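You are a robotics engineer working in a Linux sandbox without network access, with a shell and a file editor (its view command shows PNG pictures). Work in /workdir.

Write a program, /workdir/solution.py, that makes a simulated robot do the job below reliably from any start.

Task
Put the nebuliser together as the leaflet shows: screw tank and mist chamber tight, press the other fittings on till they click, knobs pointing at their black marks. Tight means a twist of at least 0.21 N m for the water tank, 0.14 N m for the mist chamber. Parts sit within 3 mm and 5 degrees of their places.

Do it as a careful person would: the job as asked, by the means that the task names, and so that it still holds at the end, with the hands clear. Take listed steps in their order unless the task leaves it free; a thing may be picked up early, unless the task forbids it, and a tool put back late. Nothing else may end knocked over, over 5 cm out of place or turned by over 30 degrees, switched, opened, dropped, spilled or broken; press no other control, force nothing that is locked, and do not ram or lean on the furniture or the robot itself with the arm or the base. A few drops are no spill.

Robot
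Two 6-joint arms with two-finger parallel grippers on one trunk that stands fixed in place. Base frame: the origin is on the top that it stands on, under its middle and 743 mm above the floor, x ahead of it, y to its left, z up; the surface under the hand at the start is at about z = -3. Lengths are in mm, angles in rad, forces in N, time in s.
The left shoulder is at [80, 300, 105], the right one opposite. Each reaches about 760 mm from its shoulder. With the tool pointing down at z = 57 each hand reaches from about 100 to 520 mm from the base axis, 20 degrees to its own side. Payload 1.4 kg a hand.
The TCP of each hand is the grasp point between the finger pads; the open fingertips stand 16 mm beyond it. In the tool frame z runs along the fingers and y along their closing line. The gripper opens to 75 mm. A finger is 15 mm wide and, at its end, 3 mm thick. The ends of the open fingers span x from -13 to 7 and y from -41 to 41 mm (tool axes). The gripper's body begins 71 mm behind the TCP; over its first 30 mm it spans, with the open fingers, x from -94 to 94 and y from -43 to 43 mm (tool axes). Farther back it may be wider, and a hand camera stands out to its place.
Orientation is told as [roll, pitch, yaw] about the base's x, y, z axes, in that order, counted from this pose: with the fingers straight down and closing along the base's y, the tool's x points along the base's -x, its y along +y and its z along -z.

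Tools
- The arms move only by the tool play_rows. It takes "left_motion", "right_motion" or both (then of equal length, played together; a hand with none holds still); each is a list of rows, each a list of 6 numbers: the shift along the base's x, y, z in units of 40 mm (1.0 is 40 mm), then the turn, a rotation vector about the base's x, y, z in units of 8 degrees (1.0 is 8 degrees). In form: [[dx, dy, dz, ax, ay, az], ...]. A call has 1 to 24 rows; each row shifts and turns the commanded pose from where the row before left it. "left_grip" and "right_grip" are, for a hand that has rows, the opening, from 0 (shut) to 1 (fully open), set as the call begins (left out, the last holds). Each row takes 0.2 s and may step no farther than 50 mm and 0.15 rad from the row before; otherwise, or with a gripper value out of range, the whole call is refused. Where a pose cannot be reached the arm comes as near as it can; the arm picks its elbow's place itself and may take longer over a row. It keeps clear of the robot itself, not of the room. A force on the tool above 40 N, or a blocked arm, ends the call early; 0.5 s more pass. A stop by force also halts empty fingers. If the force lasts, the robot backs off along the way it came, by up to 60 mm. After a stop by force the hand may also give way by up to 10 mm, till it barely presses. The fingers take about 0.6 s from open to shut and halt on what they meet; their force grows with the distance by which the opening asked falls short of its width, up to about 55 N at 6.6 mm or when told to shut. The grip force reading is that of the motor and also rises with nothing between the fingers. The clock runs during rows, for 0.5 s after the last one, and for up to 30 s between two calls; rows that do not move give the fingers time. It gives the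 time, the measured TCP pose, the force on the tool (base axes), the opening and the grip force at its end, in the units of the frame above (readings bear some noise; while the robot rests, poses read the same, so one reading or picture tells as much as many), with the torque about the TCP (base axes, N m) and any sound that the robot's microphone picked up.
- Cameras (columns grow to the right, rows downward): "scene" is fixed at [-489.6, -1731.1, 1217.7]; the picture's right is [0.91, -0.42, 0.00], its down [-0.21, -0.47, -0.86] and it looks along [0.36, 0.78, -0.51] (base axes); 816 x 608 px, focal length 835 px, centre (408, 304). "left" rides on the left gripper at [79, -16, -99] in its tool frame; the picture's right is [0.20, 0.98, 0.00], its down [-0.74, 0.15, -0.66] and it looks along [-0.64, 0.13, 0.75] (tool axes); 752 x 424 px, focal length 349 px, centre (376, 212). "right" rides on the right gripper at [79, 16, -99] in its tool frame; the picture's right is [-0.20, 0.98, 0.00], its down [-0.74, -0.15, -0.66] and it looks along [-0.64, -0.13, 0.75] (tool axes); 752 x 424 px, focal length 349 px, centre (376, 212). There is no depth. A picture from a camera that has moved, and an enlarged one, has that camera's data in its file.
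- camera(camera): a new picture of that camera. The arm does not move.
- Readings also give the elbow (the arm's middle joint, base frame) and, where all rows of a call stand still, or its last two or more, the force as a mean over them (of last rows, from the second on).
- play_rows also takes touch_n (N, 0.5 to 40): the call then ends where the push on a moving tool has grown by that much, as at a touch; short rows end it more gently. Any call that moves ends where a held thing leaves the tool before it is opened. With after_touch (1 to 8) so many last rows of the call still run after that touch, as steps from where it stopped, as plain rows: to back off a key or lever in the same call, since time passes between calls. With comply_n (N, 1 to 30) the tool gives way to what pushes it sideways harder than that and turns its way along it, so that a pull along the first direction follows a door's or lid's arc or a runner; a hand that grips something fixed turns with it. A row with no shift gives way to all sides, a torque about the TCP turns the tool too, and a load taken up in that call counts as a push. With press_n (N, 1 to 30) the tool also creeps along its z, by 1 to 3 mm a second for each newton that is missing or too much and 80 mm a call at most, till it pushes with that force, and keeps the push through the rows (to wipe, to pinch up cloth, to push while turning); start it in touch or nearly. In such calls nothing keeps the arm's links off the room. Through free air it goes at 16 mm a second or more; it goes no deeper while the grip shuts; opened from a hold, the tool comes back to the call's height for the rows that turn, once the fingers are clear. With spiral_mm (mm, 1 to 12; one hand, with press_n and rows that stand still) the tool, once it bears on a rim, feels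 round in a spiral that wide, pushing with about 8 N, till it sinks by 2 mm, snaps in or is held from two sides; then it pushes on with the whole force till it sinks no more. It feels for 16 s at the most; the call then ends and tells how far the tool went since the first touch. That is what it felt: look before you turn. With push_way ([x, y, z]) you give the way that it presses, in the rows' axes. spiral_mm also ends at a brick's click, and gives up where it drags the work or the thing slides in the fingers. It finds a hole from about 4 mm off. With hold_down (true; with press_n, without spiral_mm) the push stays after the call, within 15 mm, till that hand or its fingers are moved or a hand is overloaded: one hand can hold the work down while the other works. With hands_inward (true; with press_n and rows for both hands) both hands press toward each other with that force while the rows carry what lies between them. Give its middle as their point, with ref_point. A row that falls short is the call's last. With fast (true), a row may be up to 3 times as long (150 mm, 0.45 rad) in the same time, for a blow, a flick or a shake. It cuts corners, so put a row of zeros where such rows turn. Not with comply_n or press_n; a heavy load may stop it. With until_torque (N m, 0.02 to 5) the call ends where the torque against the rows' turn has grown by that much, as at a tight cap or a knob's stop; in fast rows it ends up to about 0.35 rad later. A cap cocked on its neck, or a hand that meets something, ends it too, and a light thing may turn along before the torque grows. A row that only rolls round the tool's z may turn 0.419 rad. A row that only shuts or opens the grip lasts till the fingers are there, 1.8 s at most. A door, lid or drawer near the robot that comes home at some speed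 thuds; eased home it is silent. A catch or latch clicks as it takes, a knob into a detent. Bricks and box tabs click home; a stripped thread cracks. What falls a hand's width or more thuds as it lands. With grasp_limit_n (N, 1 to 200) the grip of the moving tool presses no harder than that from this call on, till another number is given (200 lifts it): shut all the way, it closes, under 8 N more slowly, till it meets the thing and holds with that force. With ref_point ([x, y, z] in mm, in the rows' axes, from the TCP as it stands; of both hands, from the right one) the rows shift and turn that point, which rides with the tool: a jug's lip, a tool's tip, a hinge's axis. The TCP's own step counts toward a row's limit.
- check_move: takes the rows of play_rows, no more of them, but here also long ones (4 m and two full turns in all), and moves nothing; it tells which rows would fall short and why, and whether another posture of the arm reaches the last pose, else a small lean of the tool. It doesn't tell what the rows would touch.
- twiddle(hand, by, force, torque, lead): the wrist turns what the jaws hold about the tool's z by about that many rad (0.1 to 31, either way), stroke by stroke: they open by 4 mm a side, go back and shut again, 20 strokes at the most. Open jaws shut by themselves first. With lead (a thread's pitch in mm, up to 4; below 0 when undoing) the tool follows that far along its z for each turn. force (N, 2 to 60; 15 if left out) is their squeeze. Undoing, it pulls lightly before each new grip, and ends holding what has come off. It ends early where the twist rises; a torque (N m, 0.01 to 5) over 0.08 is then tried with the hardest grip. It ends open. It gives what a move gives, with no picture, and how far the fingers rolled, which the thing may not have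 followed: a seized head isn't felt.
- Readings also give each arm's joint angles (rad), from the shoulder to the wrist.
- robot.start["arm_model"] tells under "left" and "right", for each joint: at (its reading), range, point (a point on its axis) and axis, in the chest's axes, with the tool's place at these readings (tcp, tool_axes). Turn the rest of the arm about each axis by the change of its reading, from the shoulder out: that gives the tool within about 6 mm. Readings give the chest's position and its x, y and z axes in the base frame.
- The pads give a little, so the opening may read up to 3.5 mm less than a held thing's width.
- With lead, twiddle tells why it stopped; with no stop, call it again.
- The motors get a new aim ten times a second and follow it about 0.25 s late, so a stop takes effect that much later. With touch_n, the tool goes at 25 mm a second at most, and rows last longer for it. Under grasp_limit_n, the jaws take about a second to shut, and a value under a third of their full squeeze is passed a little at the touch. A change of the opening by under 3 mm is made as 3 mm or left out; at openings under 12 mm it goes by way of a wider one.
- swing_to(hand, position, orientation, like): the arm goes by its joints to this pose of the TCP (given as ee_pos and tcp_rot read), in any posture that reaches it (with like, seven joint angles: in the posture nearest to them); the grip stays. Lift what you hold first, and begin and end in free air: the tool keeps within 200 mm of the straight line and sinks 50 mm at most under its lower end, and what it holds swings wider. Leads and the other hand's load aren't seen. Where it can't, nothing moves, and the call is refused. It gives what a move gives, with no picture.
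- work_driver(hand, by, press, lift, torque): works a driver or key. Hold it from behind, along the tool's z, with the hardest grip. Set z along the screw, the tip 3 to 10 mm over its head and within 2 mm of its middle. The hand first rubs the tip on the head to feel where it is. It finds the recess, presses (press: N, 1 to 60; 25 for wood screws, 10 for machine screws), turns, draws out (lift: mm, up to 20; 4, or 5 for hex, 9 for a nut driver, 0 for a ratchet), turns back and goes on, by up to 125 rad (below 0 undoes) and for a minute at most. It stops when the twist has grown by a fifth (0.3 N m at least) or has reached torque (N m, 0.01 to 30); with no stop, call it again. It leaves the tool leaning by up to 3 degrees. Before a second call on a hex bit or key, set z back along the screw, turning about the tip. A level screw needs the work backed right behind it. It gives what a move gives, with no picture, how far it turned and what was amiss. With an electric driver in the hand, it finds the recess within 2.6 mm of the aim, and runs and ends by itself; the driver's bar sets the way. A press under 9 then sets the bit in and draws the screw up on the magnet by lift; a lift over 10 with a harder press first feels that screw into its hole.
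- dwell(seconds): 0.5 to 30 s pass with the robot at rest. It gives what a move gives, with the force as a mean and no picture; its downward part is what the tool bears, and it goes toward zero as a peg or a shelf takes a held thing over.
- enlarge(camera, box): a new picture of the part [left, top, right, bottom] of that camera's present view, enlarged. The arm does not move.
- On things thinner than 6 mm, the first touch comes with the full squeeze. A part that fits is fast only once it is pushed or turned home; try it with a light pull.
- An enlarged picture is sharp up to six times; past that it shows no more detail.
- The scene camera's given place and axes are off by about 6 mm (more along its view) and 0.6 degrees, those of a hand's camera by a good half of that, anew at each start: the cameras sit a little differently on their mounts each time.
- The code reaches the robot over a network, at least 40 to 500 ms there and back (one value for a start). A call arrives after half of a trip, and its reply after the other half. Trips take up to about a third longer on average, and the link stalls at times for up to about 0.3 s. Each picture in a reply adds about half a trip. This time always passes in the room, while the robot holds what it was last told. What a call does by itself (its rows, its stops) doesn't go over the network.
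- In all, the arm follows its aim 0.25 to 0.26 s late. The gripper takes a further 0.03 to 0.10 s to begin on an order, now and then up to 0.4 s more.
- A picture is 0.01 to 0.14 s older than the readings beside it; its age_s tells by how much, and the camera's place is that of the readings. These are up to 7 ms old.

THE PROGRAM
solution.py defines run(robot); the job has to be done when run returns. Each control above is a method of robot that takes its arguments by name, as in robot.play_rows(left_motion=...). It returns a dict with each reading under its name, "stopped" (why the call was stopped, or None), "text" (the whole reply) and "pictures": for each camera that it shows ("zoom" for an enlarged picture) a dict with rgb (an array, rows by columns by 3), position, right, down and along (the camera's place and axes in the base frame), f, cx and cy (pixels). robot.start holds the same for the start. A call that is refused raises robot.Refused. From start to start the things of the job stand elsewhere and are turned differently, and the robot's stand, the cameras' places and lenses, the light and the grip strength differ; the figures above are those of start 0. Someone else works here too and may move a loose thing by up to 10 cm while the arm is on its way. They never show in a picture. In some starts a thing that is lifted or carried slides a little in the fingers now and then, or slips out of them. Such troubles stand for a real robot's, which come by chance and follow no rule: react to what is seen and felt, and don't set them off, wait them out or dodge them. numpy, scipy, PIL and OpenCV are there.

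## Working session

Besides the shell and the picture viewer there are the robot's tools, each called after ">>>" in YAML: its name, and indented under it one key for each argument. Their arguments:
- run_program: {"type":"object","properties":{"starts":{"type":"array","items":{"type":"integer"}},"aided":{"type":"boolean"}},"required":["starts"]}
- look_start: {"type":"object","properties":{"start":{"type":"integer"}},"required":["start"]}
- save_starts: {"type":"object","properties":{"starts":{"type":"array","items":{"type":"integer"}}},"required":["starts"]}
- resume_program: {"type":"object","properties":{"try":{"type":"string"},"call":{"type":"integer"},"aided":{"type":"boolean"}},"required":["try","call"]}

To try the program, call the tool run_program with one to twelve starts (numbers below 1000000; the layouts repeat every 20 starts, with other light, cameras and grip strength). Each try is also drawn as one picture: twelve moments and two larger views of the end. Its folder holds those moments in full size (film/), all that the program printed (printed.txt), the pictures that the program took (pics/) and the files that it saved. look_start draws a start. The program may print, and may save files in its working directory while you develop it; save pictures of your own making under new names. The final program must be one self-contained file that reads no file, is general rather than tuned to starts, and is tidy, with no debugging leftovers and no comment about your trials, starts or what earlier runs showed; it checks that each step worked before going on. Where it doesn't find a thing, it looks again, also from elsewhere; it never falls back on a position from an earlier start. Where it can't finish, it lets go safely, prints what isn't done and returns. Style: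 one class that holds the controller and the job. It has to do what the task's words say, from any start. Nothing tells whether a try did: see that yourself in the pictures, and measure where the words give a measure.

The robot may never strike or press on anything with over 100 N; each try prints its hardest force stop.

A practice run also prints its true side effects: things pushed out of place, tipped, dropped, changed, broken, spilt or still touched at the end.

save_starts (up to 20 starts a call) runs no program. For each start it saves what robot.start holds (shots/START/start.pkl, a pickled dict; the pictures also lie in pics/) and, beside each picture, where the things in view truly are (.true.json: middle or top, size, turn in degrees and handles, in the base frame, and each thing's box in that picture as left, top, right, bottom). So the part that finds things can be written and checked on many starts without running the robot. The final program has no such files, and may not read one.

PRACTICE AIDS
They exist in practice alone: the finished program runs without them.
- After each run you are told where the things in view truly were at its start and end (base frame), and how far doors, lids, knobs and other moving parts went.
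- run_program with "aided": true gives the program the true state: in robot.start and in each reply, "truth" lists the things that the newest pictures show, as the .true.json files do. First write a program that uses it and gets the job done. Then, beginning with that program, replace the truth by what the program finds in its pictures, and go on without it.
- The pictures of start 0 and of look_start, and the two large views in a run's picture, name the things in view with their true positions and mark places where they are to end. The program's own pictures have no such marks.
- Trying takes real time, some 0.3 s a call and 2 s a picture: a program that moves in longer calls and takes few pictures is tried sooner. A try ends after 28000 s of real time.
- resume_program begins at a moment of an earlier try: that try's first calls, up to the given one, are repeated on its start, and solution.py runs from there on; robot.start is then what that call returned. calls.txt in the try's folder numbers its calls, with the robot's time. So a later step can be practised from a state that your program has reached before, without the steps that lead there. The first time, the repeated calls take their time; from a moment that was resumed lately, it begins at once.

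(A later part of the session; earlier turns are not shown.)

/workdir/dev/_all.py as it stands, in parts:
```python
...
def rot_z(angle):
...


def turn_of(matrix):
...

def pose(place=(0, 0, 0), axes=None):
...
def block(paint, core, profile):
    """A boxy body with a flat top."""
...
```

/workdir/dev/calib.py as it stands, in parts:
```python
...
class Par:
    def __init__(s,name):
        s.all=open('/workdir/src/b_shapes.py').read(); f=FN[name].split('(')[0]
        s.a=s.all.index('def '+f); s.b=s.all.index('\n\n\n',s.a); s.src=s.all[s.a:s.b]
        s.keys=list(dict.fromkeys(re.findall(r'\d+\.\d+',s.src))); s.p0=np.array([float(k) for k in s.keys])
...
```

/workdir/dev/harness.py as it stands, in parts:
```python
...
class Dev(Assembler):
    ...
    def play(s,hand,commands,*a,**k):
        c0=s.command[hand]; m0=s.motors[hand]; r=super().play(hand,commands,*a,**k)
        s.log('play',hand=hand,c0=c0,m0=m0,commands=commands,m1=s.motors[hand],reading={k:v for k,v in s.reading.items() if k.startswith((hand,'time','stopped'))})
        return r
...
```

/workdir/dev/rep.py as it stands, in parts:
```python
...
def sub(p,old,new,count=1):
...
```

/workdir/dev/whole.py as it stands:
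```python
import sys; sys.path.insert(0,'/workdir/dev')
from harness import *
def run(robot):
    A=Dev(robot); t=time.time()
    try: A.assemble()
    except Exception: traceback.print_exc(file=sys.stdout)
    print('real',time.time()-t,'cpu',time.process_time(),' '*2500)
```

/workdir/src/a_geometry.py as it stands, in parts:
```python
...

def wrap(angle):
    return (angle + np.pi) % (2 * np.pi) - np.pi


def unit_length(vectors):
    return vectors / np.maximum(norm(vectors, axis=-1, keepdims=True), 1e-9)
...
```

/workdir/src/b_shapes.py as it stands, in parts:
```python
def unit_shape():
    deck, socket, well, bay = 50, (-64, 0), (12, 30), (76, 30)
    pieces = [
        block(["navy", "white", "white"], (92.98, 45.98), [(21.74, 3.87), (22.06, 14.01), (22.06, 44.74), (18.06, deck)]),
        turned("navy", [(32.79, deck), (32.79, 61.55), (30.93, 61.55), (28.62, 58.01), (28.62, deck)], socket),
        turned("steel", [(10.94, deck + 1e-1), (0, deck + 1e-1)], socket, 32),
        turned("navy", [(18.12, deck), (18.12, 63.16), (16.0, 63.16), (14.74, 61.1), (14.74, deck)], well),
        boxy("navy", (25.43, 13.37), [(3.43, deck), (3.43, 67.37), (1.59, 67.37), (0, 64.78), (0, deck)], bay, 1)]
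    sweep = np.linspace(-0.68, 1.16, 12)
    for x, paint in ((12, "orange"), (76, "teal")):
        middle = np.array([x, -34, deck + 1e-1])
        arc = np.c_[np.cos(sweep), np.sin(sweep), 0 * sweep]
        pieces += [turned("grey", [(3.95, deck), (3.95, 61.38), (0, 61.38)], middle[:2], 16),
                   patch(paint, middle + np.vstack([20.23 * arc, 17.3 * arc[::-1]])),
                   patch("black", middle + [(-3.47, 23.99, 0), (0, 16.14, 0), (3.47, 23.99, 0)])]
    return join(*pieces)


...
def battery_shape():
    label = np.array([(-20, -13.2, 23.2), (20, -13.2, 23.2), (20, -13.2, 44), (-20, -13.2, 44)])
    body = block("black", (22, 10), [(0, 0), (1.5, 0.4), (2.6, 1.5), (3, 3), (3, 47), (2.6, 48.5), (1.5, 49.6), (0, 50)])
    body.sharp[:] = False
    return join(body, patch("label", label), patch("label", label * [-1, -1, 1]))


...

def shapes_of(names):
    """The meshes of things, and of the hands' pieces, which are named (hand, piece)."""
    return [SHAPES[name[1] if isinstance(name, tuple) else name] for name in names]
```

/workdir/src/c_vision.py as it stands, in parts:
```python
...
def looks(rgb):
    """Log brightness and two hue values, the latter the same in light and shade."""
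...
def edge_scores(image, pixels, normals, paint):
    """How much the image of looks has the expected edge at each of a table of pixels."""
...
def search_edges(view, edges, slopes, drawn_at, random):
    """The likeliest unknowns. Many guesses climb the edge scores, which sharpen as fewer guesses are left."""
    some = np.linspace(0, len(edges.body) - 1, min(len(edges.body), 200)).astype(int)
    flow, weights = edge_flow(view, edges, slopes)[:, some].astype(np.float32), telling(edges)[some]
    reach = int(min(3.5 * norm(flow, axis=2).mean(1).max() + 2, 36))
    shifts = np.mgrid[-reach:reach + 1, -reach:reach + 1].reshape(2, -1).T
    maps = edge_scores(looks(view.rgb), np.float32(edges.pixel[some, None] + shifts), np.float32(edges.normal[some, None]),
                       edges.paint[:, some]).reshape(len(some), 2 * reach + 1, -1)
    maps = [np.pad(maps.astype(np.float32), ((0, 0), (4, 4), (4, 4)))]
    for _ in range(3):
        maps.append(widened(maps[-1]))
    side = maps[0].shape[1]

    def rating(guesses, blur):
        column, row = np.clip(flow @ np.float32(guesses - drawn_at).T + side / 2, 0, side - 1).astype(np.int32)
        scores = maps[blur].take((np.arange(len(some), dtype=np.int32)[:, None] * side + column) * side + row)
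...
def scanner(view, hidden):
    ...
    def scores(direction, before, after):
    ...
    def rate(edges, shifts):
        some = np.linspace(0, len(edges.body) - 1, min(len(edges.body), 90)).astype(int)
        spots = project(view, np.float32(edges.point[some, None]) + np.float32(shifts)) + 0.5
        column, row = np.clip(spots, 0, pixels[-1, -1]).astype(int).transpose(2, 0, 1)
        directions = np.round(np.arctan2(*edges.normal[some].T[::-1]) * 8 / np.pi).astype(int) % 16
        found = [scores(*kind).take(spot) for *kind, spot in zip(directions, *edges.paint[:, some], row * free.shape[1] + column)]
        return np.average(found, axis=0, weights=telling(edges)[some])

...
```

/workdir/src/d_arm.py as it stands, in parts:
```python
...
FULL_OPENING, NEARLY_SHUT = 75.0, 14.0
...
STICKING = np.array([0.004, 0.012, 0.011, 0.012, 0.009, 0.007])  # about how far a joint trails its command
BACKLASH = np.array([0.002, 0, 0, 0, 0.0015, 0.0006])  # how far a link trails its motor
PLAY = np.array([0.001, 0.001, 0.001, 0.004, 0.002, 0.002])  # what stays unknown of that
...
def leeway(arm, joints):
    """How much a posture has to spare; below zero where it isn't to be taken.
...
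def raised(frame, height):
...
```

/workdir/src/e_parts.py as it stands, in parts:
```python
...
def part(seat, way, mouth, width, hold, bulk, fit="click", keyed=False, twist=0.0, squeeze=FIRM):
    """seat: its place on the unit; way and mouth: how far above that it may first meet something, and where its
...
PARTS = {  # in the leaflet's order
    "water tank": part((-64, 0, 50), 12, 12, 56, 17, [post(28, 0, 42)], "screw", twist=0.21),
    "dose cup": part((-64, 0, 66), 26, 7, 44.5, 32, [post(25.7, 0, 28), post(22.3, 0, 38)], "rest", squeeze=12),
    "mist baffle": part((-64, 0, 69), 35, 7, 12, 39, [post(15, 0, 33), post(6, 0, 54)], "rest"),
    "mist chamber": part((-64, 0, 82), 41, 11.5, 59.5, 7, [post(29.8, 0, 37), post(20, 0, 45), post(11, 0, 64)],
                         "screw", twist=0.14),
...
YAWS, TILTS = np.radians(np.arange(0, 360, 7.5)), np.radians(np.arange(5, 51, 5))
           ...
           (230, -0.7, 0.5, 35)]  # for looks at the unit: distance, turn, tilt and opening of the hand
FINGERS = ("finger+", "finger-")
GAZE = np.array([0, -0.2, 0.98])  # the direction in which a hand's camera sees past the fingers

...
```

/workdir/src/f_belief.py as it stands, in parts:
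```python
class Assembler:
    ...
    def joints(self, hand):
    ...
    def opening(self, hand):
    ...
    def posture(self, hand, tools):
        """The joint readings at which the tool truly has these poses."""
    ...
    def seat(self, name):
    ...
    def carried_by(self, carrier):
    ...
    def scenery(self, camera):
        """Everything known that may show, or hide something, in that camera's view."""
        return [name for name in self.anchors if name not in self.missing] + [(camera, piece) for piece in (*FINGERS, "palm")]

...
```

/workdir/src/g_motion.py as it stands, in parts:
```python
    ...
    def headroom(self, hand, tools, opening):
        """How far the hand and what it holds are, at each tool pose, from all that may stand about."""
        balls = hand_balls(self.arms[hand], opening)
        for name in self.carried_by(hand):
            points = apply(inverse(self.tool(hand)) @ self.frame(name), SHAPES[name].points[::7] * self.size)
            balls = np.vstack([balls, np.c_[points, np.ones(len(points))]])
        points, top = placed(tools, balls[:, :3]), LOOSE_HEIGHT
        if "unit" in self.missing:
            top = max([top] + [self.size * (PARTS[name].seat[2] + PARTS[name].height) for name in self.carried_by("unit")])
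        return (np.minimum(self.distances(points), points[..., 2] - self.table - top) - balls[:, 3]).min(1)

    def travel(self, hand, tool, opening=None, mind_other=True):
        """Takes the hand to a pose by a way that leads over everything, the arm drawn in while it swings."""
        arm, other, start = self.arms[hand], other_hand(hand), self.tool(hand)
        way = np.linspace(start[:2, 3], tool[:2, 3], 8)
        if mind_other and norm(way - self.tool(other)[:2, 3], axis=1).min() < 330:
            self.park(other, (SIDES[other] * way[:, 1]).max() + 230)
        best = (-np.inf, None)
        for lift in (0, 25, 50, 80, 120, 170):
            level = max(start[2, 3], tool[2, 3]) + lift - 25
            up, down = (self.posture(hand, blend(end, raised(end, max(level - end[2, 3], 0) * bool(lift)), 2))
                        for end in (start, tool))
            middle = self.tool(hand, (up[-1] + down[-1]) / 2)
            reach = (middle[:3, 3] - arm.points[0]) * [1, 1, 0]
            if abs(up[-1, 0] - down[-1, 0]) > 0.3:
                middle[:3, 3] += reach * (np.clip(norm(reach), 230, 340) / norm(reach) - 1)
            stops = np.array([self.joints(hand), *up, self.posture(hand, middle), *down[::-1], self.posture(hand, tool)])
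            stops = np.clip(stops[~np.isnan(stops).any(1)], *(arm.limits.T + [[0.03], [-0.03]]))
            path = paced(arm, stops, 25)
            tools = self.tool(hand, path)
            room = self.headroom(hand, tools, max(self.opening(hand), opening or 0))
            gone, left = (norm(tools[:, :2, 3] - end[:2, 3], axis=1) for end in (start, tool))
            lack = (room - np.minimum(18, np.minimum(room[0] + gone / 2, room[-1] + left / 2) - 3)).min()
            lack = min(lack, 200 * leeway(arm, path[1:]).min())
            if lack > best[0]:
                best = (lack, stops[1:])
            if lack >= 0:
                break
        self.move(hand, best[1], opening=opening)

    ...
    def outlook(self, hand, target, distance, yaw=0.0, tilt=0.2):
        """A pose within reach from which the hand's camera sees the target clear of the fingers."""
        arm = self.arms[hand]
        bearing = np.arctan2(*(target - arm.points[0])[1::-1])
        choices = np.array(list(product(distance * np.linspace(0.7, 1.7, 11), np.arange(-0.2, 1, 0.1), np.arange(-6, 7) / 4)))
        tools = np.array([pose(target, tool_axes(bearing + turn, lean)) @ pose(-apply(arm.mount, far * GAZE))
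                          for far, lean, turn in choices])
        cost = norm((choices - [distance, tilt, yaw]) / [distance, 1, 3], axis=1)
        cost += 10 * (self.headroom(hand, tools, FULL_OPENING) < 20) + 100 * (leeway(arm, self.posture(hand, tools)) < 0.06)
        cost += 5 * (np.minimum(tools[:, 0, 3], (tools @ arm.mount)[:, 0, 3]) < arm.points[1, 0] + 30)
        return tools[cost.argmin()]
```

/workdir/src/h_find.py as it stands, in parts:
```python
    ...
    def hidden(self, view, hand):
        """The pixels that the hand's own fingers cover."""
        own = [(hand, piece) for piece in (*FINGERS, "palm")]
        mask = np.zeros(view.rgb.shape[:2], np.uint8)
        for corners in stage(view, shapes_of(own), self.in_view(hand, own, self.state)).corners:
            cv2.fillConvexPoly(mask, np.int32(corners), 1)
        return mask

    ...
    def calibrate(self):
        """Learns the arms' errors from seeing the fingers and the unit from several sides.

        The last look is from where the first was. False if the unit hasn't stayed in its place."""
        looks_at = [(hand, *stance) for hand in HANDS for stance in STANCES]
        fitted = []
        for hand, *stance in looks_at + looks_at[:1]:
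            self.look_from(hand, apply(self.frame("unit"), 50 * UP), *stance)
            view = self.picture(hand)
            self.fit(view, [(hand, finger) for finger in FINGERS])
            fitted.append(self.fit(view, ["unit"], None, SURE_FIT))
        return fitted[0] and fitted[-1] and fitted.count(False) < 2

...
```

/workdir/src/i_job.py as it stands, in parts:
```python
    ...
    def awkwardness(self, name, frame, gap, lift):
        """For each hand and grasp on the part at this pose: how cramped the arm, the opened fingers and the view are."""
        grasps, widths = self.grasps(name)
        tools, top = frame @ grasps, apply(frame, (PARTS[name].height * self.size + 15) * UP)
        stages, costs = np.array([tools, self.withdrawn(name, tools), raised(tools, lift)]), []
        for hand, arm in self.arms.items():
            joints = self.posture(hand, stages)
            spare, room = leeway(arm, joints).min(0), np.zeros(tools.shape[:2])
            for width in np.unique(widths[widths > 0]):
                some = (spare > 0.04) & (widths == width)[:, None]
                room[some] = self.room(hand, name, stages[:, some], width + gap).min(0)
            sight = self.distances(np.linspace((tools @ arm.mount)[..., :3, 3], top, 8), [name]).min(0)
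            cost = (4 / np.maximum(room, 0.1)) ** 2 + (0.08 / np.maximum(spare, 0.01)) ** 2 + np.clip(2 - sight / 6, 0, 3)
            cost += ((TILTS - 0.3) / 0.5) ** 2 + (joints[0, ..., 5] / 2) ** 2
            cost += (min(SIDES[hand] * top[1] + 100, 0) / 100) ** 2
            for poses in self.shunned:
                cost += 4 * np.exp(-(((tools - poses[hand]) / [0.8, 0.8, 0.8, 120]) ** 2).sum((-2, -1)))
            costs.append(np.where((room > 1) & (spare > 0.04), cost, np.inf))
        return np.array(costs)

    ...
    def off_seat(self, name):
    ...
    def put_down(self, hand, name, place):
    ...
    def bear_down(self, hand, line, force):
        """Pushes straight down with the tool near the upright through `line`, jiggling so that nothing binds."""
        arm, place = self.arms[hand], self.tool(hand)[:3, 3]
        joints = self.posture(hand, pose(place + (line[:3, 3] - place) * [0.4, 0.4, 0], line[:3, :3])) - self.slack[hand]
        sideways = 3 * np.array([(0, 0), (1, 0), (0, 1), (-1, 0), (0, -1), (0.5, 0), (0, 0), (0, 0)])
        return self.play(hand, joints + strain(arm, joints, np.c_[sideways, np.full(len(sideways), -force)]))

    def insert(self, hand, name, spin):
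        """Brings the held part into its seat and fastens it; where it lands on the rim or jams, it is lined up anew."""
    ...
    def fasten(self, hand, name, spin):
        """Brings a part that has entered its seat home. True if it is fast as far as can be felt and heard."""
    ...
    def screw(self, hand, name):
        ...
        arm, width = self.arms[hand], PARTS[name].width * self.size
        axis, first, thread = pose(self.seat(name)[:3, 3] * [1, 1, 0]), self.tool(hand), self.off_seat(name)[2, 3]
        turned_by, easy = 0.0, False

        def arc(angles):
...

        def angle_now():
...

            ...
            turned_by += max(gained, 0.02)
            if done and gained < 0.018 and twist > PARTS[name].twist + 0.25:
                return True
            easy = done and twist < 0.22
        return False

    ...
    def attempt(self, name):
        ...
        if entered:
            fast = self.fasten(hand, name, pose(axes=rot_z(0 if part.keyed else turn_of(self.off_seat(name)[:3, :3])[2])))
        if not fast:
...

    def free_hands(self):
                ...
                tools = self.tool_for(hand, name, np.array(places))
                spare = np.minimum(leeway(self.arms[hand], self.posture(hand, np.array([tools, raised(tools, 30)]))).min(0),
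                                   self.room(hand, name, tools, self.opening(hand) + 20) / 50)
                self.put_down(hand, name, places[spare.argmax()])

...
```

```bash
cd /workdir && cat dev/rep.py | head -20; python - <<'E'
import sys; sys.path.insert(0,'dev')
from rep import sub
sub('src/b_shapes.py','''        block(["navy", "white", "white"], (92.98, 45.98), [(21.74, 3.87), (22.06, 14.01), (22.06, 44.74), (18.06, deck)]),''',
'''        block(["navy", "white", "white"], (92.98, 45.98),
              [(21.74, 3.87), (22.06, 14.01), (22.06, 44.74), (18.06, deck)]),''')
sub('src/b_shapes.py','''    body = block("black", (22, 10), [(0, 0), (1.5, 0.4), (2.6, 1.5), (3, 3), (3, 47), (2.6, 48.5), (1.5, 49.6), (0, 50)])''',
'''    body = block("black", (22, 10),
                 [(0, 0), (1.5, 0.4), (2.6, 1.5), (3, 3), (3, 47), (2.6, 48.5), (1.5, 49.6), (0, 50)])''')
sub('src/c_vision.py','''    maps = edge_scores(looks(view.rgb), np.float32(edges.pixel[some, None] + shifts), np.float32(edges.normal[some, None]),
                       edges.paint[:, some]).reshape(len(some), 2 * reach + 1, -1)''',
'''    pixels, normals = np.float32(edges.pixel[some, None] + shifts), np.float32(edges.normal[some, None])
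    maps = edge_scores(looks(view.rgb), pixels, normals, edges.paint[:, some]).reshape(len(some), 2 * reach + 1, -1)''')
sub('src/c_vision.py','''        found = [scores(*kind).take(spot) for *kind, spot in zip(directions, *edges.paint[:, some], row * free.shape[1] + column)]''',
'''        found = [scores(*kind).take(spot)
                 for *kind, spot in zip(directions, *edges.paint[:, some], row * free.shape[1] + column)]''')
sub('src/f_belief.py','''        return [name for name in self.anchors if name not in self.missing] + [(camera, piece) for piece in (*FINGERS, "palm")]''',
'''        return [name for name in self.anchors if name not in self.missing] + pieces_of(camera)''')
sub('src/h_find.py','''        own = [(hand, piece) for piece in (*FINGERS, "palm")]
''','''        own = pieces_of(hand)
''')
sub('src/h_find.py','''[(hand, finger) for finger in FINGERS]''','''pieces_of(hand)[:2]''')
sub('src/e_parts.py','''FINGERS = ("finger+", "finger-")
''','')
sub('src/b_shapes.py','''def shapes_of(names):
    """The meshes of things, and of the hands' pieces, which are named (hand, piece)."""''','''def pieces_of(hand):
    return [(hand, piece) for piece in ("finger+", "finger-", "palm")]


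def shapes_of(names):
    """The meshes of things and of the hands' pieces."""''')
sub('src/g_motion.py','''            top = max([top] + [self.size * (PARTS[name].seat[2] + PARTS[name].height) for name in self.carried_by("unit")])''',
'''            for name in self.carried_by("unit"):
                top = max(top, self.size * (PARTS[name].seat[2] + PARTS[name].height))''')
sub('src/g_motion.py','''            stops = np.array([self.joints(hand), *up, self.posture(hand, middle), *down[::-1], self.posture(hand, tool)])''',
'''            stops = np.vstack([self.joints(hand), up, self.posture(hand, middle), down[::-1], self.posture(hand, tool)])''')
sub('src/g_motion.py','''        choices = np.array(list(product(distance * np.linspace(0.7, 1.7, 11), np.arange(-0.2, 1, 0.1), np.arange(-6, 7) / 4)))''',
'''        ranges = distance * np.linspace(0.7, 1.7, 11), np.arange(-0.2, 1, 0.1), np.arange(-6, 7) / 4
        choices = np.array(list(product(*ranges)))''')
sub('src/g_motion.py','''        cost += 10 * (self.headroom(hand, tools, FULL_OPENING) < 20) + 100 * (leeway(arm, self.posture(hand, tools)) < 0.06)''',
'''        cost += 100 * (leeway(arm, self.posture(hand, tools)) < 0.06)
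        cost += 10 * (self.headroom(hand, tools, FULL_OPENING) < 20)''')
sub('src/i_job.py','''"""For each hand and grasp on the part at this pose: how cramped the arm, the opened fingers and the view are."""''',
'''"""For each hand and grasp on the part at this pose: how cramped the arm, the fingers and the view are."""''')
sub('src/i_job.py','''            cost = (4 / np.maximum(room, 0.1)) ** 2 + (0.08 / np.maximum(spare, 0.01)) ** 2 + np.clip(2 - sight / 6, 0, 3)
            cost += ((TILTS - 0.3) / 0.5) ** 2 + (joints[0, ..., 5] / 2) ** 2''',
'''            cost = (4 / np.maximum(room, 0.1)) ** 2 + (0.08 / np.maximum(spare, 0.01)) ** 2
            cost += np.clip(2 - sight / 6, 0, 3) + ((TILTS - 0.3) / 0.5) ** 2 + (joints[0, ..., 5] / 2) ** 2''')
sub('src/i_job.py','''            fast = self.fasten(hand, name, pose(axes=rot_z(0 if part.keyed else turn_of(self.off_seat(name)[:3, :3])[2])))''',
'''            yaw = 0 if part.keyed else turn_of(self.off_seat(name)[:3, :3])[2]
            fast = self.fasten(hand, name, pose(axes=rot_z(yaw)))''')
sub('src/i_job.py','''                spare = np.minimum(leeway(self.arms[hand], self.posture(hand, np.array([tools, raised(tools, 30)]))).min(0),
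                                   self.room(hand, name, tools, self.opening(hand) + 20) / 50)
                self.put_down(hand, name, places[spare.argmax()])''',
'''                spare = leeway(self.arms[hand], self.posture(hand, np.array([tools, raised(tools, 30)]))).min(0)
                room = self.room(hand, name, tools, self.opening(hand) + 20)
                self.put_down(hand, name, places[np.minimum(spare, room / 50).argmax()])''')
sub('src/i_job.py','''        turned_by, easy = 0.0, False
''','''        turned_by, easy, stiff_steps = 0.0, False, 0
''')
sub('src/i_job.py','''            if done and gained < 0.018 and twist > PARTS[name].twist + 0.25:
                return True
''','''            stiff_steps = stiff_steps + 1 if done and twist > PARTS[name].twist + WRIST_FRICTION else 0
            if stiff_steps >= (1 if gained < 0.018 else 4):  # the unit may be turning along
                return True
''')
sub('src/d_arm.py','''BACKLASH = ''','''WRIST_FRICTION = 0.25  # N m by which the twist may read too high
BACKLASH = ''')
E
cat src/*.py > /tmp/s.py; python - <<'E'
import re,ast
s=open('/tmp/s.py').read(); t=ast.parse(s)
names=[n.name for n in ast.walk(t) if isinstance(n,ast.FunctionDef)]+[x.id for n in t.body if isinstance(n,ast.Assign) for tt in n.targets for x in ast.walk(tt) if isinstance(x,ast.Name)]
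print([n for n in names if len(re.findall(r'\b'+n+r'\b',s))<2])
for f in ast.walk(t):
    if isinstance(f,ast.FunctionDef):
        st={x.id for x in ast.walk(f) if isinstance(x,ast.Name) and isinstance(x.ctx,ast.Store)}|{a.arg for a in f.args.args}
        ld={x.id for x in ast.walk(f) if isinstance(x,ast.Name) and isinstance(x.ctx,ast.Load)}
        if st-ld-{'_'}: print(f.name,st-ld)
print(max(map(len,s.split('\n'))))
E
```

```text
import re
def rep(p,name,new):
    """replace a top-level def or a method by name"""
    p='/workdir/src/'+p; s=open(p).read()
    m=re.search(r'^( *)def '+name+r'\(',s,re.M); a=m.start(); ind=len(m.group(1))
    e=re.compile(r'\n+(?= {0,%d}\S)|\n*\Z'%ind).search(s,m.end())
    open(p,'w').write(s[:a]+new.strip('\n')+s[e.start():])
def sub(p,old,new,count=1):
    p='/workdir/src/'+p; s=open(p).read(); assert s.count(old)==count,(old,s.count(old)); open(p,'w').write(s.replace(old,new))
['wrap', '__init__']
130Traceback (most recent call last):
  File "<stdin>", line 3, in <module>
  File "/workdir/dev/rep.py", line 9, in sub
    p='/workdir/src/'+p; s=open(p).read(); assert s.count(old)==count,(old,s.count(old)); open(p,'w').write(s.replace(old,new))
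                           ~~~~^^^
FileNotFoundError: [Errno 2] No such file or directory: '/workdir/src/src/b_shapes.py'
```

```bash
cd /workdir && ls -t /tmp/bash_jobs.$UID | head -3; ls /tmp/bash_jobs.$UID/$(ls -t /tmp/bash_jobs.$UID | sed -n 2p)
```

```text
2e0735539551
2e0735539551
```

```bash
cd /workdir && python - <<'E'
import sys; sys.path.insert(0,'dev')
from rep import sub
sub('b_shapes.py','(92.98, 45.98), [(21.74','(92.98, 45.98),\n              [(21.74')
sub('b_shapes.py','(22, 10), [(0, 0), (1.5','(22, 10),\n                 [(0, 0), (1.5')
sub('c_vision.py','''    maps = edge_scores(looks(view.rgb), np.float32(edges.pixel[some, None] + shifts), np.float32(edges.normal[some, None]),
                       edges.paint[:, some])''',
'''    pixels, normals = np.float32(edges.pixel[some, None] + shifts), np.float32(edges.normal[some, None])
    maps = edge_scores(looks(view.rgb), pixels, normals, edges.paint[:, some])''')
sub('c_vision.py','.take(spot) for','.take(spot)\n                 for')
sub('f_belief.py','''[(camera, piece) for piece in (*FINGERS, "palm")]''','pieces_of(camera)')
sub('h_find.py','''[(hand, piece) for piece in (*FINGERS, "palm")]''','pieces_of(hand)')
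sub('h_find.py','''[(hand, finger) for finger in FINGERS]''','''pieces_of(hand)[:2]''')
sub('e_parts.py','''FINGERS = ("finger+", "finger-")
''','')
sub('b_shapes.py','''def shapes_of(names):
    """The meshes of things, and of the hands' pieces, which are named (hand, piece)."""''','''def pieces_of(hand):
    return [(hand, piece) for piece in ("finger+", "finger-", "palm")]


def shapes_of(names):
    """The meshes of things and of the hands' pieces."""''')
sub('g_motion.py','''            top = max([top] + [self.size * (PARTS[name].seat[2] + PARTS[name].height) for name in self.carried_by("unit")])''',
'''            for name in self.carried_by("unit"):
                top = max(top, self.size * (PARTS[name].seat[2] + PARTS[name].height))''')
sub('g_motion.py','''np.array([self.joints(hand), *up, self.posture(hand, middle), *down[::-1],''','''np.vstack([self.joints(hand), up, self.posture(hand, middle), down[::-1],''')
sub('g_motion.py','''        choices = np.array(list(product(distance * np.linspace(0.7, 1.7, 11), np.arange(-0.2, 1, 0.1), np.arange(-6, 7) / 4)))''',
'''        ranges = distance * np.linspace(0.7, 1.7, 11), np.arange(-0.2, 1, 0.1), np.arange(-6, 7) / 4
        choices = np.array(list(product(*ranges)))''')
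sub('g_motion.py',''' < 20) + 100 * (leeway''',''' < 20)
        cost += 100 * (leeway''')
sub('i_job.py','the opened fingers and the view','the fingers and the view')
sub('i_job.py',''' ** 2 + np.clip(2 - sight / 6, 0, 3)
            cost += ((TILTS''',''' ** 2
            cost += np.clip(2 - sight / 6, 0, 3) + ((TILTS''')
sub('i_job.py','''            fast = self.fasten(hand, name, pose(axes=rot_z(0 if part.keyed else turn_of(self.off_seat(name)[:3, :3])[2])))''',
'''            yaw = 0 if part.keyed else turn_of(self.off_seat(name)[:3, :3])[2]
            fast = self.fasten(hand, name, pose(axes=rot_z(yaw)))''')
sub('i_job.py','''                spare = np.minimum(leeway(self.arms[hand], self.posture(hand, np.array([tools, raised(tools, 30)]))).min(0),
                                   self.room(hand, name, tools, self.opening(hand) + 20) / 50)
                self.put_down(hand, name, places[spare.argmax()])''',
'''                spare = leeway(self.arms[hand], self.posture(hand, np.array([tools, raised(tools, 30)]))).min(0)
                room = self.room(hand, name, tools, self.opening(hand) + 20)
                self.put_down(hand, name, places[np.minimum(spare, room / 50).argmax()])''')
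sub('i_job.py','''turned_by, easy = 0.0, False''','''turned_by, easy, stiff_steps = 0.0, False, 0''')
sub('i_job.py','''            if done and gained < 0.018 and twist > PARTS[name].twist + 0.25:
''','''            stiff_steps = stiff_steps + 1 if done and twist > PARTS[name].twist + WRIST_FRICTION else 0
            if stiff_steps >= (1 if gained < 0.018 else 4):  # what still gives then is the unit, turning along
''')
sub('d_arm.py','''BACKLASH = ''','''WRIST_FRICTION = 0.25  # N m by which a twist may read too high
BACKLASH = ''')
sub('a_geometry.py','''def wrap(angle):
    return (angle + np.pi) % (2 * np.pi) - np.pi


''','')
E
grep -l 'wrap(' dev/*.py; echo 'def wrap(angle): return (angle + np.pi) % (2 * np.pi) - np.pi' >> dev/full.py; awk 'length>120 {print FILENAME": "FNR}' src/*.py; grep -n "c0=s.command" dev/harness.py | cut -c1-60; sed -i 's/c0=s.command\[hand\]/c0=s.command.get(hand)/' dev/harness.py; python -c "
import sys; sys.path.insert(0,'dev')
from harness import *
print('ok')"
```

```text
dev/_all.py
dev/calib.py
src/i_job.py: 156
44:        c0=s.command[hand]; m0=s.motors[hand]; r=super().
ok
```

```bash
cd /workdir && sed -n 156p src/i_job.py; python - <<'E'
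import sys; sys.path.insert(0,'dev')
from rep import sub
sub('i_job.py','''        joints = self.posture(hand, pose(place + (line[:3, 3] - place) * [0.4, 0.4, 0], line[:3, :3])) - self.slack[hand]
''','''        aim = pose(place + (line[:3, 3] - place) * [0.4, 0.4, 0], line[:3, :3])
        joints = self.posture(hand, aim) - self.slack[hand]
''')
E
cp dev/whole.py solution.py
```

```text
        joints = self.posture(hand, pose(place + (line[:3, 3] - place) * [0.4, 0.4, 0], line[:3, :3])) - self.slack[hand]
```

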